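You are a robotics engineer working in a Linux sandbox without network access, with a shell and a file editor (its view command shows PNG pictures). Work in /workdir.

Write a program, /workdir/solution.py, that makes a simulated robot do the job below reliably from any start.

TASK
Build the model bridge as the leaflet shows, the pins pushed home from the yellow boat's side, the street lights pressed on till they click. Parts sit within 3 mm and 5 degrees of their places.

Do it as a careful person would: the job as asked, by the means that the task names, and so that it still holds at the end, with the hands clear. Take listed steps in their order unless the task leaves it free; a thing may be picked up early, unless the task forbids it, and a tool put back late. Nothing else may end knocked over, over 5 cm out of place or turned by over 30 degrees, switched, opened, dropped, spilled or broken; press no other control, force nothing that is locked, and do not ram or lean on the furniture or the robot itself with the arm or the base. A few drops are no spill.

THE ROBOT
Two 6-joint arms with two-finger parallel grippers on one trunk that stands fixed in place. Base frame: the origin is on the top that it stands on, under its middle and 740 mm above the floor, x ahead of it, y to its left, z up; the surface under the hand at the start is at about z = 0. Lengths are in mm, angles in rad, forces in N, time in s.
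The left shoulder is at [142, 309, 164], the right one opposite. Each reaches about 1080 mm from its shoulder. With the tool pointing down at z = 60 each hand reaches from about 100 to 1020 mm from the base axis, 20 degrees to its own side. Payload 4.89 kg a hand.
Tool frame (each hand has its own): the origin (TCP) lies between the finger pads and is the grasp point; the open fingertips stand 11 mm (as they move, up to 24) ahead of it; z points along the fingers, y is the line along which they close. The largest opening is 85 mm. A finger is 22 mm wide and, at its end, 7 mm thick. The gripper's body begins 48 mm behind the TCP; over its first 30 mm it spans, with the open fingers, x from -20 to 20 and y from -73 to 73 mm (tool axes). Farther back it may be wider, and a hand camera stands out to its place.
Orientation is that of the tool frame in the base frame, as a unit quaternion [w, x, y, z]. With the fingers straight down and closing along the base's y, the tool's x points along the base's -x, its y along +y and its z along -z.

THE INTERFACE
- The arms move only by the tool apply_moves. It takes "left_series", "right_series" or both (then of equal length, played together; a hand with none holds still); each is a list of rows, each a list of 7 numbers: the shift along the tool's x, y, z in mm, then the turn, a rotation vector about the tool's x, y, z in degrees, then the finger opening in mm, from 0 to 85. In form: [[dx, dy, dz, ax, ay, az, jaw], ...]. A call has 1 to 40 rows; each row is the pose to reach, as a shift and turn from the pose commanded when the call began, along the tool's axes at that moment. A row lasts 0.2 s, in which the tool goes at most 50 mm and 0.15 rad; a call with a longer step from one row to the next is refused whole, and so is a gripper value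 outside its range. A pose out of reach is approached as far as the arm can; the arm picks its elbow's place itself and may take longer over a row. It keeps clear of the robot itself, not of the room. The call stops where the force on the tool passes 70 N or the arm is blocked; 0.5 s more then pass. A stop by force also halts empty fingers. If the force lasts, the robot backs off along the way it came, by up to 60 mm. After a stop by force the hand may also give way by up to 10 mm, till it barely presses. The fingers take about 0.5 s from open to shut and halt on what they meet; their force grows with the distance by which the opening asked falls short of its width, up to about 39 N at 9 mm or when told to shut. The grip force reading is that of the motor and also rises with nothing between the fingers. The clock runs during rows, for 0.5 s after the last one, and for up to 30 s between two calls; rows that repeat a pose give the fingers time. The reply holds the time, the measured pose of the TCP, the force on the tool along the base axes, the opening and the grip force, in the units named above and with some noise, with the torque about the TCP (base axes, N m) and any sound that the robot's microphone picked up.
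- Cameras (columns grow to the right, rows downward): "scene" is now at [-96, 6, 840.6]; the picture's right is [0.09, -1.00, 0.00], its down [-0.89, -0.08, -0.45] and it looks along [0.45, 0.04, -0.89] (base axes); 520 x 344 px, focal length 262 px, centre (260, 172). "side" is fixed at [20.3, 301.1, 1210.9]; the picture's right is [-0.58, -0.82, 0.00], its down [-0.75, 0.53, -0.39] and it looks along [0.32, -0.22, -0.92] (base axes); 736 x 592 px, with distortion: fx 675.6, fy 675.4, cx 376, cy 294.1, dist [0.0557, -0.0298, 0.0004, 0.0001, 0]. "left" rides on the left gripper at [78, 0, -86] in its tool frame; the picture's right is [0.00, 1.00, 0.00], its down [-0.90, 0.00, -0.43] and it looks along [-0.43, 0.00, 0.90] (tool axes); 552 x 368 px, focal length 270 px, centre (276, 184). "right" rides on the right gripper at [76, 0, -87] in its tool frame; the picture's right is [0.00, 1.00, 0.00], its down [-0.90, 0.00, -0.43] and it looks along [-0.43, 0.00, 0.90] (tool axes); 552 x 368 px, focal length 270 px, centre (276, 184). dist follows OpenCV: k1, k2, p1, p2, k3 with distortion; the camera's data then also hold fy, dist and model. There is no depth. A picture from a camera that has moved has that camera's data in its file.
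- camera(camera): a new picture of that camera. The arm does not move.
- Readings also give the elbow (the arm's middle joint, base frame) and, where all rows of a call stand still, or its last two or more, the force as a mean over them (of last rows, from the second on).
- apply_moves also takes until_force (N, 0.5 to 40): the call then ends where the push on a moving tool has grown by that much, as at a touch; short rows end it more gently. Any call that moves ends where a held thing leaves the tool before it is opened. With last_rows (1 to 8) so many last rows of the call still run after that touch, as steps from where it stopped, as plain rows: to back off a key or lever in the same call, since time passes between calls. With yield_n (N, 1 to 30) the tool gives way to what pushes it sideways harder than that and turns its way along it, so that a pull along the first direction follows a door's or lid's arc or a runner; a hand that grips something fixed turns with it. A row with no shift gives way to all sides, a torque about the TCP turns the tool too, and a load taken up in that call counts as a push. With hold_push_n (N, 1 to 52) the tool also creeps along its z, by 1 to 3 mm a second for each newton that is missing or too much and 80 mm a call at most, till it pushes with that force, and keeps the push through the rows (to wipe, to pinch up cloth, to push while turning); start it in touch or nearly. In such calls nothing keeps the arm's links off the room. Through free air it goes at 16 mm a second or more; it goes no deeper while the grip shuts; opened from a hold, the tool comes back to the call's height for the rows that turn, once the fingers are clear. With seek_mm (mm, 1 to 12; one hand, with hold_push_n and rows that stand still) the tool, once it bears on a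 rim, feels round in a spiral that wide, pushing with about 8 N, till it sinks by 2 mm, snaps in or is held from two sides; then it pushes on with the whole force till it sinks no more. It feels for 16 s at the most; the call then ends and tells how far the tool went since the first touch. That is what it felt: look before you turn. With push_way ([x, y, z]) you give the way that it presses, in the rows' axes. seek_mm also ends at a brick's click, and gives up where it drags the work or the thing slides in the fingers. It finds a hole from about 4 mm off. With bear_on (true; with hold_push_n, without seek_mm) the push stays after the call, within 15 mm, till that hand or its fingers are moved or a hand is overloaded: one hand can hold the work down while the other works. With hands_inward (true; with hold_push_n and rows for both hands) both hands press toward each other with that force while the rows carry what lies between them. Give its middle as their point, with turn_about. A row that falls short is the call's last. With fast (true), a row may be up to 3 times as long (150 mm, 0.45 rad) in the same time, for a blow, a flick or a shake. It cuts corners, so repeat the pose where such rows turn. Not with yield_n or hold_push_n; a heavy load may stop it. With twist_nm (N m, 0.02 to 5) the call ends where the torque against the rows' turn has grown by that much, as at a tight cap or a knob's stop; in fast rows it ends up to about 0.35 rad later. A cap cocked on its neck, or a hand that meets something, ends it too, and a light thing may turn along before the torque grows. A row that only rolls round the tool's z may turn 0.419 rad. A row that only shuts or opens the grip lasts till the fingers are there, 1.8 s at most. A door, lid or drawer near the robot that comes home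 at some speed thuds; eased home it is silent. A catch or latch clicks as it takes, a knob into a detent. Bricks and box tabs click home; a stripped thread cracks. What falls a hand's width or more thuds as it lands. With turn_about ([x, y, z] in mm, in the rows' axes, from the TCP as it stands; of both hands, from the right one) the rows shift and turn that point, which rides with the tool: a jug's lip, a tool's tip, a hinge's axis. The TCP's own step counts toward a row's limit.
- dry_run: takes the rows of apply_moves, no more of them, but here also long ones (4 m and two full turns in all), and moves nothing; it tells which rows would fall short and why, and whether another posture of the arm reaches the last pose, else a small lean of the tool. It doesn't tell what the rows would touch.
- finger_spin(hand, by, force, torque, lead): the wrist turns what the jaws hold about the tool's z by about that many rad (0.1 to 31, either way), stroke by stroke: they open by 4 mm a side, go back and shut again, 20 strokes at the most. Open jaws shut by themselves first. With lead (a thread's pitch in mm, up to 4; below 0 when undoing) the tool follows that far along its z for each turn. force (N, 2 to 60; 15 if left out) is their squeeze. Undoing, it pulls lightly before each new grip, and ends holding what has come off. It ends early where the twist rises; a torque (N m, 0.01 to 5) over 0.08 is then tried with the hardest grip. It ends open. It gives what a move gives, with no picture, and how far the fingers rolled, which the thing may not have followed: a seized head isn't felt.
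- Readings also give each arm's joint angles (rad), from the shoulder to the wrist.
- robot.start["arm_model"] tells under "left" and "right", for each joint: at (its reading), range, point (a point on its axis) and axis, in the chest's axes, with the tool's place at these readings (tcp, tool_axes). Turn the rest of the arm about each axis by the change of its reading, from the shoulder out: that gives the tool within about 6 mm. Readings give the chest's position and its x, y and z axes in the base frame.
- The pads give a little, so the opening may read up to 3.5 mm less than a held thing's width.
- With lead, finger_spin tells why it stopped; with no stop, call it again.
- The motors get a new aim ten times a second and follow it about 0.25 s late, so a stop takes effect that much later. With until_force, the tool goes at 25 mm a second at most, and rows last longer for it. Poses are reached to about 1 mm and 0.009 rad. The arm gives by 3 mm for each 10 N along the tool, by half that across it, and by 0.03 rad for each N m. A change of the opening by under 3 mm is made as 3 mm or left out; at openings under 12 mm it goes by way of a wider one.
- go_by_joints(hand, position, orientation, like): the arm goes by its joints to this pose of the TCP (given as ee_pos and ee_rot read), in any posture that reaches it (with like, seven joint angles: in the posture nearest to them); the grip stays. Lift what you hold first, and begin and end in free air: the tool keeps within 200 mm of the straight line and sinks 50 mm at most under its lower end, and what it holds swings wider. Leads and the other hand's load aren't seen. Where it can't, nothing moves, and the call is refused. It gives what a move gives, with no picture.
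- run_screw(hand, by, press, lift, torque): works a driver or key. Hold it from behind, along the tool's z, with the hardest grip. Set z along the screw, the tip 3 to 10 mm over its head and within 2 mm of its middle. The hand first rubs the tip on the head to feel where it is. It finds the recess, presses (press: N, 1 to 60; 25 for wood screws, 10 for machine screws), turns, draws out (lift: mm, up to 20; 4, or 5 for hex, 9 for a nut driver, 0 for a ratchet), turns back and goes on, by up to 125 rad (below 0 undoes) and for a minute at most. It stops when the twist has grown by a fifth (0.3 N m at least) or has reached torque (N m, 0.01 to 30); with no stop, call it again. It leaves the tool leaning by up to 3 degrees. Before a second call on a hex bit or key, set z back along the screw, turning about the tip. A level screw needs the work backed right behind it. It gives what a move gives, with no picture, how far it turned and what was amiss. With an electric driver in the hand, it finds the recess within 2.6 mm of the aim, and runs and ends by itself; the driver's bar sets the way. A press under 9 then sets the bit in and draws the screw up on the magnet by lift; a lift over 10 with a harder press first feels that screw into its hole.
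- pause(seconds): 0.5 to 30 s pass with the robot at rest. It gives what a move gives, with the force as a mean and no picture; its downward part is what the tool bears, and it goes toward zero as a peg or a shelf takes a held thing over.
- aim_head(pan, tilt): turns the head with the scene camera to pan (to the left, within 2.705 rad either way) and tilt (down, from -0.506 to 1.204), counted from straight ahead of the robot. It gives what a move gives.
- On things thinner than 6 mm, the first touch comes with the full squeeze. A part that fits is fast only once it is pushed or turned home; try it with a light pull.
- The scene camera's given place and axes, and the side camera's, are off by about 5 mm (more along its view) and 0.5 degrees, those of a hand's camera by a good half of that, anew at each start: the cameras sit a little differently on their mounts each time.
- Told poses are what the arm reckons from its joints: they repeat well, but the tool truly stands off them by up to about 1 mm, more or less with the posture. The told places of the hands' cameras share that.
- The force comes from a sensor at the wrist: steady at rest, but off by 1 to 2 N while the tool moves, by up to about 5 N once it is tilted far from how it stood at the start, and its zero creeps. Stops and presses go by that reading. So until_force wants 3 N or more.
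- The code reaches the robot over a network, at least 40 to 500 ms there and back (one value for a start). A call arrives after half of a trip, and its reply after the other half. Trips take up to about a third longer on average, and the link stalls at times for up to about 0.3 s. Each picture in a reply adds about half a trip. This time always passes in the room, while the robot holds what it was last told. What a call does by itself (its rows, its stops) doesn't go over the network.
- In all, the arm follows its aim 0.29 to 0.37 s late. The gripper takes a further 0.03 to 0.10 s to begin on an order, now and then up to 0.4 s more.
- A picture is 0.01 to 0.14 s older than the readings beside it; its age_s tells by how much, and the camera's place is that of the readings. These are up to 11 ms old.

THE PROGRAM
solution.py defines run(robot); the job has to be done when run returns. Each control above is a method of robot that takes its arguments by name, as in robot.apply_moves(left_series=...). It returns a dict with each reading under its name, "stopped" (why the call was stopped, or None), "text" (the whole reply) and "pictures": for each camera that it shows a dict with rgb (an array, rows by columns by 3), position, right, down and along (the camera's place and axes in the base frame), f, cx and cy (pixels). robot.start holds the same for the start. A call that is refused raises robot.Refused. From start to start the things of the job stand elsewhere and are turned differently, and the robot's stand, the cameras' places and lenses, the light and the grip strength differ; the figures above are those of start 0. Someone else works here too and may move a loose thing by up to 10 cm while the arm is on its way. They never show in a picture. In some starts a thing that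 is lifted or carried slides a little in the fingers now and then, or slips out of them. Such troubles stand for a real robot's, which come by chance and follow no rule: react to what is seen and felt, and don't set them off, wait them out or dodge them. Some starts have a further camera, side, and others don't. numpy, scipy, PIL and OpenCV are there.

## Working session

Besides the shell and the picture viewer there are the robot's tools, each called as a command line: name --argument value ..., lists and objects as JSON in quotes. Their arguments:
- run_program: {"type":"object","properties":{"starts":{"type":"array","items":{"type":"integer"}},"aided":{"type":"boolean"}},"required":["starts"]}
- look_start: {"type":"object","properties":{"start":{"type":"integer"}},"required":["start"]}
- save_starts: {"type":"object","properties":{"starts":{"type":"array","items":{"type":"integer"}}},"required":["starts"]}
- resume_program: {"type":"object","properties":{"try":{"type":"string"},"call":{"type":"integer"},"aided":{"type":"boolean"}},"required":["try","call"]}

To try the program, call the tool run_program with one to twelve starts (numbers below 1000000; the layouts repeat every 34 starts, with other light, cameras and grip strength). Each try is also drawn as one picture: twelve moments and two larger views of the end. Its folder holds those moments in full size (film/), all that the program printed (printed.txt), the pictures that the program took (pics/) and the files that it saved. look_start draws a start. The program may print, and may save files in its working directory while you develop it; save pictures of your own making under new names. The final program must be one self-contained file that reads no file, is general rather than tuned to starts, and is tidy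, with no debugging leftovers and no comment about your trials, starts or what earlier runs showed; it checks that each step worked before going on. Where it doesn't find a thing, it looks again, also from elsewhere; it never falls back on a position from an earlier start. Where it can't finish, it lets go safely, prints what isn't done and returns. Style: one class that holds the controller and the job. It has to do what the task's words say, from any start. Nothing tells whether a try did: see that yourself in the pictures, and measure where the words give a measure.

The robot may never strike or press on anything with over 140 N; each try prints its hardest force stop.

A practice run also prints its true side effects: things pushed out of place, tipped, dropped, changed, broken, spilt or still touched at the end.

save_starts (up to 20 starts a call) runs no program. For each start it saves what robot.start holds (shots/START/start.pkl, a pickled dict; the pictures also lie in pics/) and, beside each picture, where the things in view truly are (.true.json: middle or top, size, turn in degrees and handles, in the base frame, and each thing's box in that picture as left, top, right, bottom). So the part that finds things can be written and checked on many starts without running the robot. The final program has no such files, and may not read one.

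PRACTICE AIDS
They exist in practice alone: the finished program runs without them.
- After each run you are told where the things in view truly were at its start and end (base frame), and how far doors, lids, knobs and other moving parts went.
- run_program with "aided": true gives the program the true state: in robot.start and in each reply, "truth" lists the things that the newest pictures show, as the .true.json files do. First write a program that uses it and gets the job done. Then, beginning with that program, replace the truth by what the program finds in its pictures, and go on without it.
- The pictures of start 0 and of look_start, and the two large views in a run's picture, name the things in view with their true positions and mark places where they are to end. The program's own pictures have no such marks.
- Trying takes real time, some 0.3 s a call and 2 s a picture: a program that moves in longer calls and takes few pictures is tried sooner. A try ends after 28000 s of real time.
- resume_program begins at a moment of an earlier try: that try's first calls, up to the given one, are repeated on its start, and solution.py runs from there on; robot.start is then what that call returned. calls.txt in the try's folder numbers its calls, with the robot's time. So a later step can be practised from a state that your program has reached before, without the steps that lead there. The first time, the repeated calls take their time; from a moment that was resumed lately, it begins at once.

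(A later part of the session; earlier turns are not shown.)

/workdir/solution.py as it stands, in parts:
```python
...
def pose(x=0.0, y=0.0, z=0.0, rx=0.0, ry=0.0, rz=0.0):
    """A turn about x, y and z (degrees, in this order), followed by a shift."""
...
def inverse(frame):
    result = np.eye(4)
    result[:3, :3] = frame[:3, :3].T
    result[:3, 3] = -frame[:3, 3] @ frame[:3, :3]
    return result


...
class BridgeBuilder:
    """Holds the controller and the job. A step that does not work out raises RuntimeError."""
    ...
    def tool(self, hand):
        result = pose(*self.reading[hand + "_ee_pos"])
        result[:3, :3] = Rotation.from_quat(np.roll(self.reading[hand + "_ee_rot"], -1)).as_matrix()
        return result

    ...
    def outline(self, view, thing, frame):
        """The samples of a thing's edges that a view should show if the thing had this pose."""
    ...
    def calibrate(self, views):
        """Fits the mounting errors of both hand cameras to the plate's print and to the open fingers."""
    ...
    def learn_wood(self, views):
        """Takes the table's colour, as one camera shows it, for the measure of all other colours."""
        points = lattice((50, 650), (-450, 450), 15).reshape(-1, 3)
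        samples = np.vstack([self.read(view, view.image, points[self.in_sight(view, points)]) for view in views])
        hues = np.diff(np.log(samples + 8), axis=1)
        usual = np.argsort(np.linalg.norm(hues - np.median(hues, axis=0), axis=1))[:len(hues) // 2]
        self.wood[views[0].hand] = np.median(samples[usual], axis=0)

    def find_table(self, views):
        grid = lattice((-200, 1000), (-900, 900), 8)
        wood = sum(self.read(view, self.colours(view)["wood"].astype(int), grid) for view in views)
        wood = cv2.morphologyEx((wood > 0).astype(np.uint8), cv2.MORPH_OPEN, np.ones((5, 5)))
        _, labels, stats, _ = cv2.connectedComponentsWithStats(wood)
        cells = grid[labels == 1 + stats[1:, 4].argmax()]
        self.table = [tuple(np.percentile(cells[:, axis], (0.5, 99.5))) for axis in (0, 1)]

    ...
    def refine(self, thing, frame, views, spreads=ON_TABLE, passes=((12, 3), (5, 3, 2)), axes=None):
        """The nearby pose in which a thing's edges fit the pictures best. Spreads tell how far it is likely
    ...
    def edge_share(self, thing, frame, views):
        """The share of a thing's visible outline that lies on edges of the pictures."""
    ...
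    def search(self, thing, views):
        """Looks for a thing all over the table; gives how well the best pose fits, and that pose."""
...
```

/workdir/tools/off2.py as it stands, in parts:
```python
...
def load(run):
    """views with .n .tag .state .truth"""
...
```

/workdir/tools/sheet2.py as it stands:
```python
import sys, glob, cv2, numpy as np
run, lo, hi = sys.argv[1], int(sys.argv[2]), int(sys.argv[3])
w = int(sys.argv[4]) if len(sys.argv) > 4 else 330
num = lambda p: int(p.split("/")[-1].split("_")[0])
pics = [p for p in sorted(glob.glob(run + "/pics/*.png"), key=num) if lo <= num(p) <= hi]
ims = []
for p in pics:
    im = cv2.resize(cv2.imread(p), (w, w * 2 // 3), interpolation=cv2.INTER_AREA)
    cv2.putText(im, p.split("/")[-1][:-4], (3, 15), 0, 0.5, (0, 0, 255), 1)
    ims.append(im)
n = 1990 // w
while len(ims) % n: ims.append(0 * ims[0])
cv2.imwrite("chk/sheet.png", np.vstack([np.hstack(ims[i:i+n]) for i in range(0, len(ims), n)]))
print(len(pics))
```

run_program --starts '[1028,1029,1030,1031,1032,1033,1034,1035,1036,1037,1038,1039]'

```text
start 1028: the program ran to its end; ended at 1430 s after 616 calls; force stops 0; side effects: none; picture: runs/037_start1028/film.png
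truly, at the start (base frame, mm): grey pier middle [229.0, 447.0, 24.0], turned -174.0 degrees; grey pier middle [147.0, 67.0, 24.0], turned 141.0 degrees; black road deck middle [511.0, 224.0, 9.0], turned -74.0 degrees; red truss middle [490.0, 485.0, 52.0], turned -93.0 degrees; red truss middle [442.0, 488.0, 52.0], turned -93.0 degrees; yellow-headed pin middle [527.0, -158.0, 7.0], turned -48.0 degrees; yellow-headed pin middle [206.0, -326.0, 7.0], turned 84.0 degrees; yellow-headed pin middle [512.0, -408.0, 7.0], turned -66.0 degrees; white cross brace middle [549.0, -245.0, 9.0], turned 99.0 degrees; white cross brace middle [182.0, -235.0, 9.0], turned 131.0 degrees; white cross brace middle [143.0, -76.0, 9.0], turned 48.0 degrees; black ramp middle [493.0, 40.0, 22.0], turned 48.0 degrees; black ramp middle [649.0, -158.0, 22.0], turned 173.0 degrees; green street light middle [177.0, 540.0, 44.0], turned 110.0 degrees; green street light middle [371.0, 487.0, 44.0], turned 119.0 degrees; green street light middle [372.0, -343.0, 44.0], turned 96.0 degrees
truly, at the end (base frame, mm): grey pier middle [317.0, 210.0, 40.0], turned 90.0 degrees; grey pier middle [316.0, 20.0, 40.0], turned -90.0 degrees; black road deck middle [317.0, 115.0, 51.0], turned -90.0 degrees; red truss middle [287.0, 115.0, 80.0], turned 90.0 degrees; red truss middle [346.0, 115.0, 80.0], turned 90.0 degrees; yellow-headed pin middle [309.0, 69.0, 51.0], turned -90.0 degrees; yellow-headed pin middle [309.0, 161.0, 51.0], turned -90.0 degrees; yellow-headed pin middle [309.0, 115.0, 51.0], turned -90.0 degrees; white cross brace middle [317.0, 115.0, 123.0], turned 90.0 degrees; white cross brace middle [317.0, 183.0, 123.0], turned -90.0 degrees; white cross brace middle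 [317.0, 47.0, 123.0], turned -90.0 degrees; black ramp middle [316.0, -46.0, 38.0], turned -90.0 degrees; black ramp middle [316.0, 276.0, 38.0], turned 90.0 degrees; green street light middle [259.0, 287.0, 60.0], turned 142.0 degrees; green street light middle [373.0, 287.0, 60.0], turned -151.0 degrees; green street light middle [259.0, -57.0, 60.0], turned 4.0 degrees
Setback: the pin slipped out of the fingers.
The bridge is built.

start 1029: the program ran to its end; ended at 1289 s after 603 calls; force stops 0; side effects: none; picture: runs/037_start1029/film.png
truly, at the start (base frame, mm): grey pier middle [295.0, 360.0, 24.0], turned 100.0 degrees; grey pier middle [422.0, 465.0, 24.0], turned 160.0 degrees; black road deck middle [473.0, 111.0, 9.0], turned -77.0 degrees; red truss middle [549.0, 368.0, 52.0], turned -89.0 degrees; red truss middle [501.0, 368.0, 52.0], turned -89.0 degrees; yellow-headed pin middle [149.0, -87.0, 7.0], turned 153.0 degrees; yellow-headed pin middle [485.0, -458.0, 7.0], turned 30.0 degrees; yellow-headed pin middle [177.0, -344.0, 7.0], turned 67.0 degrees; white cross brace middle [163.0, -199.0, 9.0], turned 151.0 degrees; white cross brace middle [614.0, -266.0, 9.0], turned -10.0 degrees; white cross brace middle [668.0, -342.0, 9.0], turned 170.0 degrees; black ramp middle [452.0, -190.0, 22.0], turned -99.0 degrees; black ramp middle [535.0, -155.0, 22.0], turned -87.0 degrees; green street light middle [421.0, 303.0, 44.0], turned 94.0 degrees; green street light middle [441.0, 384.0, 44.0], turned 127.0 degrees; green street light middle [405.0, -296.0, 44.0], turned 101.0 degrees
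truly, at the end (base frame, mm): grey pier middle [316.0, -79.0, 40.0], turned 90.0 degrees; grey pier middle [316.0, 110.0, 40.0], turned 90.0 degrees; black road deck middle [316.0, 16.0, 51.0], turned -90.0 degrees; red truss middle [286.0, 16.0, 80.0], turned 90.0 degrees; red truss middle [346.0, 16.0, 80.0], turned 90.0 degrees; yellow-headed pin middle [309.0, -30.0, 51.0], turned -90.0 degrees; yellow-headed pin middle [309.0, 16.0, 51.0], turned -90.0 degrees; yellow-headed pin middle [309.0, 62.0, 51.0], turned -90.0 degrees; white cross brace middle [316.0, -52.0, 123.0], turned -90.0 degrees; white cross brace middle [316.0, 16.0, 123.0], turned -90.0 degrees; white cross brace middle [316.0, 84.0, 123.0], turned 90.0 degrees; black ramp middle [315.0, -145.0, 38.0], turned -90.0 degrees; black ramp middle [316.0, 177.0, 38.0], turned 90.0 degrees; green street light middle [373.0, 187.0, 60.0], turned -135.0 degrees; green street light middle [259.0, 187.0, 60.0], turned -143.0 degrees; green street light middle [372.0, -157.0, 60.0], turned -33.0 degrees
Setback: the fingers did not get hold of the brace.
Setback: the ramp slipped out of the fingers.
The bridge is built.

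start 1030: the program ran to its end; ended at 1032 s after 546 calls; force stops 0; side effects: none; picture: runs/037_start1030/film.png
truly, at the start (base frame, mm): grey pier middle [587.0, 289.0, 24.0], turned -94.0 degrees; grey pier middle [284.0, 296.0, 24.0], turned 64.0 degrees; black road deck middle [474.0, 92.0, 9.0], turned -87.0 degrees; red truss middle [498.0, 352.0, 52.0], turned -87.0 degrees; red truss middle [450.0, 349.0, 52.0], turned -87.0 degrees; yellow-headed pin middle [85.0, -119.0, 7.0], turned 65.0 degrees; yellow-headed pin middle [225.0, -432.0, 7.0], turned 92.0 degrees; yellow-headed pin middle [547.0, -283.0, 7.0], turned -46.0 degrees; white cross brace middle [481.0, -363.0, 9.0], turned 95.0 degrees; white cross brace middle [441.0, -314.0, 9.0], turned -101.0 degrees; white cross brace middle [338.0, -470.0, 9.0], turned 156.0 degrees; black ramp middle [449.0, -105.0, 22.0], turned -82.0 degrees; black ramp middle [540.0, -159.0, 22.0], turned -85.0 degrees; green street light middle [206.0, 466.0, 44.0], turned 107.0 degrees; green street light middle [262.0, 417.0, 44.0], turned 55.0 degrees; green street light middle [401.0, -372.0, 44.0], turned 62.0 degrees
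truly, at the end (base frame, mm): grey pier middle [317.0, -79.0, 40.0], turned -90.0 degrees; grey pier middle [316.0, 111.0, 40.0], turned 90.0 degrees; black road deck middle [317.0, 16.0, 51.0], turned -90.0 degrees; red truss middle [287.0, 16.0, 80.0], turned 90.0 degrees; red truss middle [346.0, 16.0, 80.0], turned 90.0 degrees; yellow-headed pin middle [309.0, -30.0, 51.0], turned -90.0 degrees; yellow-headed pin middle [309.0, 62.0, 51.0], turned -90.0 degrees; yellow-headed pin middle [309.0, 16.0, 51.0], turned -90.0 degrees; white cross brace middle [316.0, 84.0, 123.0], turned 90.0 degrees; white cross brace middle [317.0, 16.0, 123.0], turned -90.0 degrees; white cross brace middle [317.0, -52.0, 123.0], turned -90.0 degrees; black ramp middle [317.0, -146.0, 38.0], turned -90.0 degrees; black ramp middle [315.0, 177.0, 38.0], turned 91.0 degrees; green street light middle [372.0, 187.0, 60.0], turned 176.0 degrees; green street light middle [258.0, 187.0, 60.0], turned 115.0 degrees; green street light middle [373.0, -157.0, 60.0], turned -41.0 degrees
The bridge is built.

start 1031: the program ran to its end; ended at 1150 s after 579 calls; force stops 0; side effects: none; picture: runs/037_start1031/film.png
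truly, at the start (base frame, mm): grey pier middle [217.0, 426.0, 24.0], turned 83.0 degrees; grey pier middle [204.0, 515.0, 24.0], turned -27.0 degrees; black road deck middle [504.0, 153.0, 9.0], turned -84.0 degrees; red truss middle [530.0, 471.0, 52.0], turned -103.0 degrees; red truss middle [484.0, 482.0, 52.0], turned -103.0 degrees; yellow-headed pin middle [463.0, -342.0, 7.0], turned -107.0 degrees; yellow-headed pin middle [455.0, -70.0, 7.0], turned 160.0 degrees; yellow-headed pin middle [316.0, -280.0, 13.0], turned -90.0 degrees; white cross brace middle [433.0, -164.0, 9.0], turned -69.0 degrees; white cross brace middle [257.0, -383.0, 9.0], turned -62.0 degrees; white cross brace middle [79.0, -132.0, 9.0], turned 148.0 degrees; black ramp middle [591.0, -187.0, 22.0], turned -78.0 degrees; black ramp middle [529.0, -30.0, 22.0], turned -80.0 degrees; green street light middle [370.0, 568.0, 44.0], turned 84.0 degrees; green street light middle [346.0, 419.0, 44.0], turned 74.0 degrees; green street light middle [389.0, -282.0, 44.0], turned 91.0 degrees
truly, at the end (base frame, mm): grey pier middle [317.0, 20.0, 40.0], turned 90.0 degrees; grey pier middle [316.0, 210.0, 40.0], turned 90.0 degrees; black road deck middle [317.0, 115.0, 51.0], turned -90.0 degrees; red truss middle [287.0, 115.0, 80.0], turned 90.0 degrees; red truss middle [346.0, 116.0, 80.0], turned 90.0 degrees; yellow-headed pin middle [309.0, 116.0, 51.0], turned -90.0 degrees; yellow-headed pin middle [309.0, 69.0, 51.0], turned -90.0 degrees; yellow-headed pin middle [309.0, 161.0, 51.0], turned -90.0 degrees; white cross brace middle [317.0, 48.0, 123.0], turned -90.0 degrees; white cross brace middle [316.0, 183.0, 123.0], turned -90.0 degrees; white cross brace middle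 [317.0, 116.0, 123.0], turned -90.0 degrees; black ramp middle [316.0, 276.0, 38.0], turned 90.0 degrees; black ramp middle [317.0, -46.0, 38.0], turned -90.0 degrees; green street light middle [259.0, 287.0, 60.0], turned 140.0 degrees; green street light middle [373.0, 287.0, 60.0], turned 172.0 degrees; green street light middle [259.0, -57.0, 60.0], turned 3.0 degrees
The bridge is built.

start 1032: the program ran to its end; ended at 1092 s after 567 calls; force stops 0; side effects: none; picture: runs/037_start1032/film.png
truly, at the start (base frame, mm): grey pier middle [233.0, 357.0, 24.0], turned -113.0 degrees; black road deck middle [459.0, 79.0, 9.0], turned -84.0 degrees; red truss middle [533.0, 425.0, 52.0], turned -91.0 degrees; red truss middle [485.0, 425.0, 52.0], turned -91.0 degrees; yellow-headed pin middle [577.0, -375.0, 7.0], turned 81.0 degrees; yellow-headed pin middle [221.0, -254.0, 7.0], turned -93.0 degrees; yellow-headed pin middle [467.0, -452.0, 7.0], turned -151.0 degrees; white cross brace middle [645.0, -267.0, 9.0], turned 23.0 degrees; white cross brace middle [574.0, -206.0, 9.0], turned -178.0 degrees; white cross brace middle [181.0, -83.0, 9.0], turned -150.0 degrees; black ramp middle [482.0, -109.0, 22.0], turned 17.0 degrees; black ramp middle [454.0, -246.0, 22.0], turned -63.0 degrees; green street light middle [403.0, 380.0, 44.0], turned 64.0 degrees; green street light middle [375.0, -285.0, 44.0], turned 92.0 degrees; green street light middle [477.0, -349.0, 44.0], turned 77.0 degrees; leaflet middle [661.0, 87.0, 133.0], turned -91.0 degrees
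truly, at the end (base frame, mm): grey pier middle [316.0, 160.0, 40.0], turned 90.0 degrees; grey pier middle [316.0, -30.0, 40.0], turned 90.0 degrees; black road deck middle [316.0, 65.0, 51.0], turned -90.0 degrees; red truss middle [286.0, 65.0, 80.0], turned 90.0 degrees; red truss middle [346.0, 65.0, 80.0], turned 90.0 degrees; yellow-headed pin middle [309.0, 65.0, 51.0], turned -90.0 degrees; yellow-headed pin middle [309.0, 111.0, 51.0], turned -90.0 degrees; yellow-headed pin middle [309.0, 19.0, 51.0], turned -90.0 degrees; white cross brace middle [316.0, 133.0, 123.0], turned 90.0 degrees; white cross brace middle [316.0, 65.0, 123.0], turned 90.0 degrees; white cross brace middle [317.0, -3.0, 123.0], turned -90.0 degrees; black ramp middle [316.0, -96.0, 38.0], turned -90.0 degrees; black ramp middle [315.0, 226.0, 38.0], turned 90.0 degrees; green street light middle [372.0, 237.0, 60.0], turned -178.0 degrees; green street light middle [258.0, 237.0, 60.0], turned 154.0 degrees; green street light middle [373.0, -107.0, 60.0], turned 64.0 degrees
The bridge is built.

start 1033: the program ran to its end; ended at 1410 s after 618 calls; force stops 0; side effects: none; picture: runs/037_start1033/film.png
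truly, at the start (base frame, mm): grey pier middle [186.0, 368.0, 24.0], turned -14.0 degrees; grey pier middle [397.0, 393.0, 24.0], turned -172.0 degrees; black road deck middle [474.0, -76.0, 9.0], turned -92.0 degrees; red truss middle [497.0, 233.0, 52.0], turned -89.0 degrees; red truss middle [449.0, 232.0, 52.0], turned -89.0 degrees; yellow-headed pin middle [177.0, -514.0, 7.0], turned -93.0 degrees; yellow-headed pin middle [127.0, -282.0, 7.0], turned 143.0 degrees; yellow-headed pin middle [626.0, -322.0, 7.0], turned -26.0 degrees; white cross brace middle [409.0, -599.0, 9.0], turned 12.0 degrees; white cross brace middle [438.0, -410.0, 9.0], turned -94.0 degrees; white cross brace middle [498.0, -458.0, 9.0], turned -76.0 degrees; black ramp middle [499.0, -289.0, 22.0], turned -122.0 degrees; black ramp middle [619.0, -481.0, 22.0], turned 26.0 degrees; green street light middle [285.0, 315.0, 44.0], turned 116.0 degrees; green street light middle [239.0, 244.0, 44.0], turned 71.0 degrees; green street light middle [398.0, -506.0, 44.0], turned 84.0 degrees
truly, at the end (base frame, mm): grey pier middle [316.0, -180.0, 40.0], turned -90.0 degrees; grey pier middle [316.0, 10.0, 40.0], turned 90.0 degrees; black road deck middle [316.0, -85.0, 51.0], turned -90.0 degrees; red truss middle [346.0, -85.0, 80.0], turned -90.0 degrees; red truss middle [286.0, -85.0, 80.0], turned -90.0 degrees; yellow-headed pin middle [308.0, -39.0, 51.0], turned -90.0 degrees; yellow-headed pin middle [308.0, -131.0, 51.0], turned -90.0 degrees; yellow-headed pin middle [308.0, -85.0, 51.0], turned -90.0 degrees; white cross brace middle [316.0, -17.0, 123.0], turned 90.0 degrees; white cross brace middle [316.0, -152.0, 123.0], turned -90.0 degrees; white cross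 brace middle [316.0, -85.0, 123.0], turned -90.0 degrees; black ramp middle [315.0, -246.0, 38.0], turned -90.0 degrees; black ramp middle [316.0, 77.0, 38.0], turned 90.0 degrees; green street light middle [373.0, 87.0, 60.0], turned -114.0 degrees; green street light middle [259.0, 87.0, 60.0], turned -180.0 degrees; green street light middle [258.0, -257.0, 60.0], turned 11.0 degrees
Setback: the fingers did not get hold of the ramp.
The bridge is built.

start 1034: the program ran to its end; ended at 1125 s after 599 calls; force stops 0; side effects: none; picture: runs/037_start1034/film.png
truly, at the start (base frame, mm): grey pier middle [488.0, 141.0, 24.0], turned -2.0 degrees; grey pier middle [183.0, 536.0, 24.0], turned -91.0 degrees; black road deck middle [167.0, -54.0, 9.0], turned 104.0 degrees; red truss middle [478.0, 402.0, 52.0], turned -78.0 degrees; red truss middle [431.0, 392.0, 52.0], turned -78.0 degrees; yellow-headed pin middle [129.0, -237.0, 7.0], turned 99.0 degrees; yellow-headed pin middle [314.0, -343.0, 13.0], turned -84.0 degrees; yellow-headed pin middle [390.0, -537.0, 7.0], turned 75.0 degrees; white cross brace middle [467.0, -227.0, 9.0], turned -48.0 degrees; white cross brace middle [229.0, -375.0, 9.0], turned 20.0 degrees; white cross brace middle [589.0, -296.0, 9.0], turned -75.0 degrees; black ramp middle [467.0, -102.0, 22.0], turned -72.0 degrees; black ramp middle [564.0, -390.0, 22.0], turned 47.0 degrees; green street light middle [208.0, 460.0, 44.0], turned 78.0 degrees; green street light middle [266.0, 381.0, 44.0], turned 67.0 degrees; green street light middle [394.0, -367.0, 44.0], turned 93.0 degrees
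truly, at the end (base frame, mm): grey pier middle [315.0, 110.0, 40.0], turned 90.0 degrees; grey pier middle [314.0, -80.0, 40.0], turned -90.0 degrees; black road deck middle [315.0, 15.0, 51.0], turned 90.0 degrees; red truss middle [285.0, 15.0, 80.0], turned 90.0 degrees; red truss middle [344.0, 15.0, 80.0], turned 90.0 degrees; yellow-headed pin middle [307.0, -31.0, 51.0], turned -90.0 degrees; yellow-headed pin middle [307.0, 61.0, 51.0], turned -90.0 degrees; yellow-headed pin middle [307.0, 15.0, 51.0], turned -90.0 degrees; white cross brace middle [315.0, -53.0, 123.0], turned -90.0 degrees; white cross brace middle [314.0, 83.0, 123.0], turned 90.0 degrees; white cross brace middle [315.0, 15.0, 123.0], turned -90.0 degrees; black ramp middle [314.0, -146.0, 38.0], turned -90.0 degrees; black ramp middle [315.0, 176.0, 38.0], turned 90.0 degrees; green street light middle [372.0, 187.0, 60.0], turned 158.0 degrees; green street light middle [258.0, 187.0, 60.0], turned 157.0 degrees; green street light middle [372.0, -157.0, 60.0], turned -28.0 degrees
The bridge is built.

start 1035: the program ran to its end; ended at 1433 s after 712 calls; force stops 0; side effects: none; picture: runs/037_start1035/film.png
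truly, at the start (base frame, mm): grey pier middle [111.0, 173.0, 24.0], turned -34.0 degrees; grey pier middle [372.0, 509.0, 24.0], turned 97.0 degrees; black road deck middle [472.0, 41.0, 9.0], turned -92.0 degrees; red truss middle [511.0, 344.0, 52.0], turned -96.0 degrees; red truss middle [463.0, 348.0, 52.0], turned -96.0 degrees; yellow-headed pin middle [530.0, -357.0, 7.0], turned 76.0 degrees; yellow-headed pin middle [183.0, -386.0, 7.0], turned -156.0 degrees; yellow-headed pin middle [581.0, -466.0, 7.0], turned 176.0 degrees; white cross brace middle [653.0, -290.0, 9.0], turned -38.0 degrees; white cross brace middle [162.0, -57.0, 9.0], turned -6.0 degrees; white cross brace middle [411.0, -299.0, 9.0], turned -53.0 degrees; black ramp middle [450.0, -146.0, 22.0], turned -90.0 degrees; black ramp middle [539.0, -141.0, 22.0], turned -87.0 degrees; green street light middle [354.0, 357.0, 44.0], turned 61.0 degrees; green street light middle [278.0, 399.0, 44.0], turned 114.0 degrees; green street light middle [290.0, -420.0, 44.0], turned 125.0 degrees
truly, at the end (base frame, mm): grey pier middle [322.0, 110.0, 40.0], turned 92.0 degrees; grey pier middle [328.0, -80.0, 40.0], turned 92.0 degrees; black road deck middle [325.0, 15.0, 51.0], turned -88.0 degrees; red truss middle [295.0, 14.0, 80.0], turned 92.0 degrees; red truss middle [354.0, 16.0, 80.0], turned 92.0 degrees; yellow-headed pin middle [317.0, 14.0, 51.0], turned -88.0 degrees; yellow-headed pin middle [316.0, 60.0, 51.0], turned -88.0 degrees; yellow-headed pin middle [319.0, -32.0, 51.0], turned -88.0 degrees; white cross brace middle [322.0, 83.0, 123.0], turned -88.0 degrees; white cross brace middle [327.0, -53.0, 123.0], turned -88.0 degrees; white cross brace middle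 [325.0, 15.0, 123.0], turned -88.0 degrees; black ramp middle [319.0, 176.0, 38.0], turned 92.0 degrees; black ramp middle [329.0, -146.0, 38.0], turned -88.0 degrees; green street light middle [376.0, 188.0, 60.0], turned -178.0 degrees; green street light middle [262.0, 185.0, 60.0], turned -169.0 degrees; green street light middle [273.0, -159.0, 60.0], turned 42.0 degrees
Setback: the pier slipped out of the fingers.
Setback: the pin slipped out of the fingers.
Setback: the fingers did not get hold of the pin.
Setback: the pin slipped out of the fingers.
The bridge is built.

start 1036: the program ran to its end; ended at 1233 s after 555 calls; force stops 0; side effects: none; picture: runs/037_start1036/film.png
truly, at the start (base frame, mm): grey pier middle [296.0, 251.0, 24.0], turned 76.0 degrees; grey pier middle [409.0, 495.0, 24.0], turned 45.0 degrees; black road deck middle [500.0, 61.0, 9.0], turned 70.0 degrees; red truss middle [524.0, 329.0, 52.0], turned -91.0 degrees; red truss middle [476.0, 330.0, 52.0], turned -91.0 degrees; yellow-headed pin middle [457.0, -163.0, 7.0], turned -27.0 degrees; yellow-headed pin middle [79.0, -223.0, 7.0], turned -167.0 degrees; yellow-headed pin middle [647.0, -392.0, 7.0], turned -3.0 degrees; white cross brace middle [388.0, -547.0, 9.0], turned -173.0 degrees; white cross brace middle [438.0, -394.0, 9.0], turned 64.0 degrees; white cross brace middle [223.0, -443.0, 9.0], turned 53.0 degrees; black ramp middle [582.0, -341.0, 22.0], turned -78.0 degrees; black ramp middle [528.0, -162.0, 22.0], turned -91.0 degrees; green street light middle [196.0, 376.0, 44.0], turned 105.0 degrees; green street light middle [259.0, 413.0, 44.0], turned 120.0 degrees; green street light middle [345.0, -513.0, 44.0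], turned 62.0 degrees
truly, at the end (base frame, mm): grey pier middle [316.0, 60.0, 40.0], turned 90.0 degrees; grey pier middle [316.0, -130.0, 40.0], turned 90.0 degrees; black road deck middle [317.0, -35.0, 51.0], turned 90.0 degrees; red truss middle [287.0, -35.0, 80.0], turned 90.0 degrees; red truss middle [346.0, -35.0, 80.0], turned 90.0 degrees; yellow-headed pin middle [309.0, -81.0, 51.0], turned -90.0 degrees; yellow-headed pin middle [309.0, 11.0, 51.0], turned -90.0 degrees; yellow-headed pin middle [309.0, -35.0, 51.0], turned -90.0 degrees; white cross brace middle [317.0, -34.0, 123.0], turned -90.0 degrees; white cross brace middle [317.0, -103.0, 123.0], turned 90.0 degrees; white cross brace middle [316.0, 33.0, 123.0], turned -90.0 degrees; black ramp middle [316.0, 127.0, 38.0], turned 90.0 degrees; black ramp middle [316.0, -196.0, 38.0], turned -90.0 degrees; green street light middle [259.0, 137.0, 60.0], turned -156.0 degrees; green street light middle [373.0, 137.0, 60.0], turned -121.0 degrees; green street light middle [373.0, -207.0, 60.0], turned -28.0 degrees
The bridge is built.

start 1037: the program ran to its end; ended at 1563 s after 622 calls; force stops 0; side effects: none; picture: runs/037_start1037/film.png
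truly, at the start (base frame, mm): grey pier middle [286.0, 275.0, 24.0], turned -157.0 degrees; grey pier middle [355.0, 392.0, 24.0], turned 3.0 degrees; black road deck middle [438.0, 47.0, 9.0], turned 86.0 degrees; red truss middle [471.0, 302.0, 52.0], turned -101.0 degrees; red truss middle [424.0, 311.0, 52.0], turned -101.0 degrees; yellow-headed pin middle [153.0, -317.0, 7.0], turned 172.0 degrees; yellow-headed pin middle [273.0, -360.0, 13.0], turned -87.0 degrees; yellow-headed pin middle [218.0, -523.0, 7.0], turned 4.0 degrees; white cross brace middle [384.0, -348.0, 9.0], turned -92.0 degrees; white cross brace middle [510.0, -334.0, 9.0], turned -91.0 degrees; white cross brace middle [468.0, -546.0, 9.0], turned -154.0 degrees; black ramp middle [408.0, -155.0, 22.0], turned 78.0 degrees; black ramp middle [488.0, -187.0, 22.0], turned -90.0 degrees; green street light middle [160.0, 336.0, 44.0], turned 87.0 degrees; green street light middle [215.0, 408.0, 44.0], turned 114.0 degrees; green street light middle [371.0, -439.0, 44.0], turned 78.0 degrees
truly, at the end (base frame, mm): grey pier middle [265.0, 60.0, 40.0], turned -90.0 degrees; grey pier middle [266.0, -129.0, 40.0], turned -90.0 degrees; black road deck middle [266.0, -35.0, 51.0], turned 90.0 degrees; red truss middle [235.0, -35.0, 80.0], turned 90.0 degrees; red truss middle [295.0, -34.0, 80.0], turned 90.0 degrees; yellow-headed pin middle [258.0, -81.0, 51.0], turned -90.0 degrees; yellow-headed pin middle [258.0, 11.0, 51.0], turned -90.0 degrees; yellow-headed pin middle [258.0, -35.0, 51.0], turned -90.0 degrees; white cross brace middle [266.0, -102.0, 123.0], turned -90.0 degrees; white cross brace middle [265.0, -34.0, 123.0], turned -90.0 degrees; white cross brace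 middle [265.0, 33.0, 123.0], turned -90.0 degrees; black ramp middle [266.0, -196.0, 38.0], turned -90.0 degrees; black ramp middle [265.0, 126.0, 38.0], turned 90.0 degrees; green street light middle [322.0, 138.0, 60.0], turned -138.0 degrees; green street light middle [208.0, 137.0, 60.0], turned -169.0 degrees; green street light middle [323.0, -206.0, 60.0], turned -31.0 degrees
The bridge is built.

start 1038: the program ran to its end; ended at 1143 s after 566 calls; force stops 0; side effects: none; picture: runs/037_start1038/film.png
truly, at the start (base frame, mm): grey pier middle [339.0, 415.0, 24.0], turned 153.0 degrees; grey pier middle [387.0, 627.0, 24.0], turned 69.0 degrees; black road deck middle [475.0, 153.0, 9.0], turned -74.0 degrees; red truss middle [499.0, 455.0, 52.0], turned -74.0 degrees; red truss middle [453.0, 442.0, 52.0], turned -74.0 degrees; yellow-headed pin middle [261.0, -424.0, 7.0], turned 91.0 degrees; yellow-headed pin middle [304.0, -223.0, 13.0], turned -59.0 degrees; yellow-headed pin middle [106.0, -113.0, 7.0], turned 160.0 degrees; white cross brace middle [534.0, -164.0, 9.0], turned 74.0 degrees; white cross brace middle [421.0, -418.0, 9.0], turned -154.0 degrees; white cross brace middle [453.0, -173.0, 9.0], turned 12.0 degrees; black ramp middle [597.0, -255.0, 22.0], turned -118.0 degrees; black ramp middle [508.0, -67.0, 22.0], turned 163.0 degrees; green street light middle [221.0, 496.0, 44.0], turned 55.0 degrees; green street light middle [381.0, 524.0, 44.0], turned 58.0 degrees; green street light middle [394.0, -240.0, 44.0], turned 100.0 degrees
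truly, at the end (base frame, mm): grey pier middle [315.0, 210.0, 40.0], turned 90.0 degrees; grey pier middle [315.0, 21.0, 40.0], turned 90.0 degrees; black road deck middle [315.0, 115.0, 51.0], turned -90.0 degrees; red truss middle [285.0, 115.0, 80.0], turned 90.0 degrees; red truss middle [345.0, 115.0, 80.0], turned 90.0 degrees; yellow-headed pin middle [308.0, 69.0, 51.0], turned -90.0 degrees; yellow-headed pin middle [308.0, 115.0, 51.0], turned -90.0 degrees; yellow-headed pin middle [307.0, 161.0, 51.0], turned -90.0 degrees; white cross brace middle [315.0, 183.0, 123.0], turned 90.0 degrees; white cross brace middle [315.0, 48.0, 123.0], turned -90.0 degrees; white cross brace middle [315.0, 115.0, 123.0], turned -90.0 degrees; black ramp middle [315.0, 277.0, 38.0], turned 90.0 degrees; black ramp middle [315.0, -46.0, 38.0], turned -90.0 degrees; green street light middle [258.0, 287.0, 60.0], turned 112.0 degrees; green street light middle [372.0, 287.0, 60.0], turned -7.0 degrees; green street light middle [372.0, -57.0, 60.0], turned 7.0 degrees
The bridge is built.

start 1039: the program ran to its end; ended at 1084 s after 579 calls; force stops 0; side effects: none; picture: runs/037_start1039/film.png
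truly, at the start (base frame, mm): grey pier middle [660.0, 389.0, 24.0], turned 79.0 degrees; grey pier middle [195.0, 450.0, 24.0], turned -2.0 degrees; black road deck middle [479.0, 131.0, 9.0], turned -89.0 degrees; red truss middle [481.0, 426.0, 52.0], turned -95.0 degrees; red truss middle [433.0, 430.0, 52.0], turned -95.0 degrees; yellow-headed pin middle [464.0, -320.0, 7.0], turned -167.0 degrees; yellow-headed pin middle [527.0, -210.0, 7.0], turned -173.0 degrees; yellow-headed pin middle [417.0, -170.0, 7.0], turned 58.0 degrees; white cross brace middle [458.0, -43.0, 9.0], turned 156.0 degrees; white cross brace middle [579.0, -398.0, 9.0], turned 79.0 degrees; white cross brace middle [111.0, -93.0, 9.0], turned 44.0 degrees; black ramp middle [533.0, -50.0, 22.0], turned -88.0 degrees; black ramp middle [615.0, -285.0, 22.0], turned -21.0 degrees; green street light middle [200.0, 553.0, 44.0], turned 79.0 degrees; green street light middle [306.0, 581.0, 44.0], turned 61.0 degrees; green street light middle [293.0, -317.0, 44.0], turned 105.0 degrees
truly, at the end (base frame, mm): grey pier middle [315.0, 210.0, 40.0], turned -90.0 degrees; grey pier middle [316.0, 21.0, 40.0], turned -90.0 degrees; black road deck middle [316.0, 115.0, 51.0], turned -90.0 degrees; red truss middle [286.0, 115.0, 80.0], turned 90.0 degrees; red truss middle [345.0, 115.0, 80.0], turned 90.0 degrees; yellow-headed pin middle [308.0, 115.0, 51.0], turned -90.0 degrees; yellow-headed pin middle [308.0, 69.0, 51.0], turned -90.0 degrees; yellow-headed pin middle [308.0, 161.0, 51.0], turned -90.0 degrees; white cross brace middle [316.0, 48.0, 123.0], turned 90.0 degrees; white cross brace middle [315.0, 183.0, 123.0], turned 90.0 degrees; white cross brace middle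 [316.0, 115.0, 123.0], turned -90.0 degrees; black ramp middle [315.0, -46.0, 38.0], turned -90.0 degrees; black ramp middle [316.0, 276.0, 38.0], turned 90.0 degrees; green street light middle [259.0, 287.0, 60.0], turned 101.0 degrees; green street light middle [373.0, 287.0, 60.0], turned 171.0 degrees; green street light middle [258.0, -57.0, 60.0], turned 7.0 degrees
The bridge is built.
```

```bash
cd /workdir && python tools/sheet2.py runs/037_start1035 200 430 280
```

```text
39
```

View /workdir/chk/sheet.png

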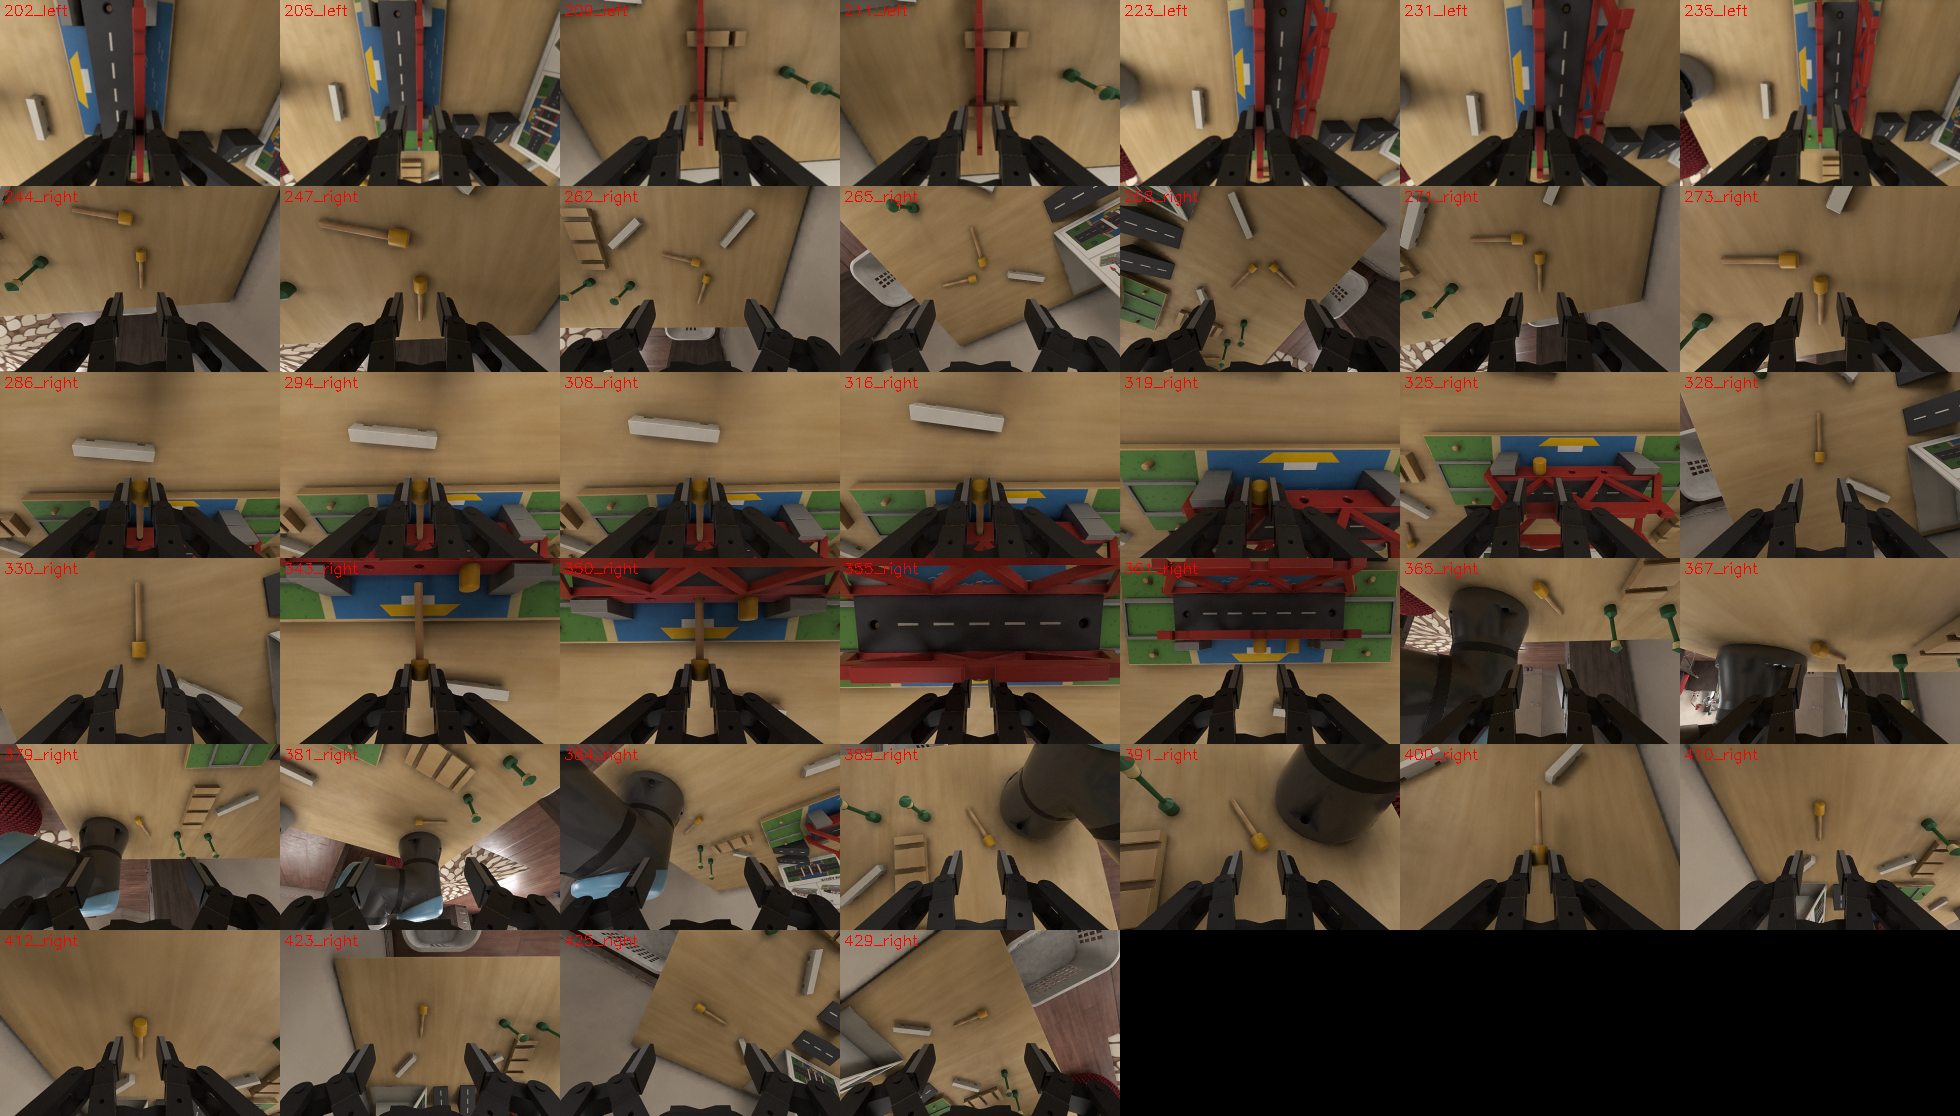

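```bash
cd /workdir && ls tools && export OMP_NUM_THREADS=1 && cat > tools/track_plate.py <<'EOF'
import sys, glob, json, pickle, cv2, numpy as np
sys.path.insert(0, "/workdir")
import solution as S
from types import SimpleNamespace as R
from scipy.spatial.transform import Rotation
np.set_printoptions(precision=1, suppress=True)
run = sys.argv[1]
num = lambda p: int(p.split("/")[-1].split("_")[0])
start = pickle.load(open("shots/0/start.pkl", "rb"))
b = S.BridgeBuilder(R(start=start))
def told_of(j):
    T = S.pose(*j["position"]); T[:3,:3] = Rotation.from_matrix(np.transpose([j["right"], j["down"], j["along"]])).as_matrix(); return T
M = {h: S.inverse(b.tool(h)) @ told_of(start["pictures"][h]) for h in S.HANDS}
def view(p, gap=85):
    j = json.load(open(p[:-4] + ".json")); hand = p.split("_")[-1][:-4]; told = told_of(j)
    return R(hand=hand, image=cv2.imread(p)[..., ::-1].astype(np.float32), colours=None, f=j["f"], centre=np.array([j["cx"], j["cy"]]) - 0.5,
             told=told, tool=told @ S.inverse(M[hand]), gap=gap, balls=S.HEAD_POST, n=num(p))
pics = [p for p in sorted(glob.glob(run + "/pics/*.png"), key=num) if num(p) > 0]
views = [view(p) for p in pics[:15]]
for h in S.HANDS: b.learn_wood([v for v in views if v.hand == h])
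b.find_table(views)
b.plate.pose = b.search(b.plate, views)[1]
S.pad_edges = lambda: []
b.calibrate(views)
def show(n, v=None):
    P = b.plate.pose
    print(n, P[:2, 3], round(np.degrees(np.arctan2(P[1,0], P[0,0])), 2), "" if v is None else round(b.edge_share(b.plate, P, [v]), 2), end=" | ")
show(0)
for p in pics[15:]:
    v = view(p, 25)
    if len(b.outline(v, b.plate, b.plate.pose)) > 120:
        f = b.refine(b.plate, b.plate.pose, [v], (5, 5, 0, 0, 0, 0.02), [(14, 3), (4, 2)])
        if b.edge_share(b.plate, f, [v]) > 0.4:
            moved = np.linalg.norm((f - b.plate.pose)[:2, 3]) > 0.8
            b.plate.pose = f
            if moved: show(v.n, v)
print()
EOF
python tools/track_plate.py runs/037_start1035
```

```text
ba.py
cam.py
ed.py
exbase.py
fitmodel.py
fitprint.py
fitself.py
grips.py
kin.py
lastpics.py
mkscenery.py
off.py
off2.py
p_drop.py
pecks.py
pics.py
plan_all.sh
raw.py
sheet.py
sheet2.py
show.sh
t_bias.py
t_body.py
t_cal.py
t_drop.py
t_fall.py
t_find.py
t_fit.py
t_foot.py
t_graph.py
t_keep.py
t_keep2.py
t_keep3.py
t_leaf.py
t_moved.py
t_overlap.py
t_pick.py
t_pin.py
t_plan.py
t_print.py
t_self.py
t_show.py
t_sits.py
t_sits2.py
t_survey.py
tips.py
truth.py
why.py
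x_drop.py
x_keep.py
x_keep2.py
x_keep3.py
x_pull.py
0 [315.6  15.3] -0.05  | 78 [317.   14.2] 0.09 0.88 | 95 [315.6  15.4] 0.05 0.76 | 162 [317.3  15.9] -0.03 0.57 | 286 [316.1  16. ] -0.2 0.72 | 294 [318.7  15.1] 0.4 0.71 | 308 [325.2  15. ] 1.63 0.69 | 384 [325.9  14.8] 1.65 0.75 | 472 [325.   15.2] 1.49 0.65 | 646 [324.4  14. ] 1.54 0.61 | 660 [323.8  14.5] 1.62 0.63 | 709 [324.9  15.2] 1.61 0.71 | 
```

```bash
cd /workdir && python - <<'EOF'
import cv2, numpy as np, json
ims=[]
for n in (286,294,308,316):
    im=cv2.imread(f"runs/037_start1035/pics/{n}_right.png")[200:368,216:336]
    ims.append(cv2.resize(np.clip(im*1.8,0,255).astype(np.uint8),None,fx=4,fy=4,interpolation=cv2.INTER_CUBIC))
    print(n, json.load(open(f"runs/037_start1035/pics/{n}_right.json")))
print(json.load(open(f"runs/037_start1035/pics/319_right.json")))
cv2.imwrite("chk/z.png",np.hstack(ims))
EOF
```

```text
286 {'position': [86.6, -28.1, 141.2], 'right': [0.0075, 1.0, 0.0038], 'down': [0.8067, -0.0083, 0.5909], 'along': [0.5909, -0.0013, -0.8067], 'f': 269.9, 'cx': 276.0, 'cy': 184.0, 'age_s': 0.034}
294 {'position': [105.4, -29.7, 141.8], 'right': [0.0049, 1.0, 0.003], 'down': [0.8118, -0.0057, 0.5839], 'along': [0.5839, -0.0004, -0.8118], 'f': 269.9, 'cx': 276.0, 'cy': 184.0, 'age_s': 0.03}
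308 {'position': [112.9, -32.2, 142.2], 'right': [-0.0082, 1.0, 0.0021], 'down': [0.8127, 0.0054, 0.5825], 'along': [0.5825, 0.0064, -0.8128], 'f': 269.9, 'cx': 276.0, 'cy': 184.0, 'age_s': 0.031}
316 {'position': [133.5, -36.6, 146.6], 'right': [-0.0313, 0.9995, 0.0034], 'down': [0.8498, 0.0248, 0.5265], 'along': [0.5261, 0.0194, -0.8502], 'f': 269.9, 'cx': 276.0, 'cy': 184.0, 'age_s': 0.025}
{'position': [191.7, -35.7, 146.6], 'right': [-0.0316, 0.9994, 0.0035], 'down': [0.8499, 0.0251, 0.5263], 'along': [0.526, 0.0196, -0.8503], 'f': 269.9, 'cx': 276.0, 'cy': 184.0, 'age_s': 0.024}
```

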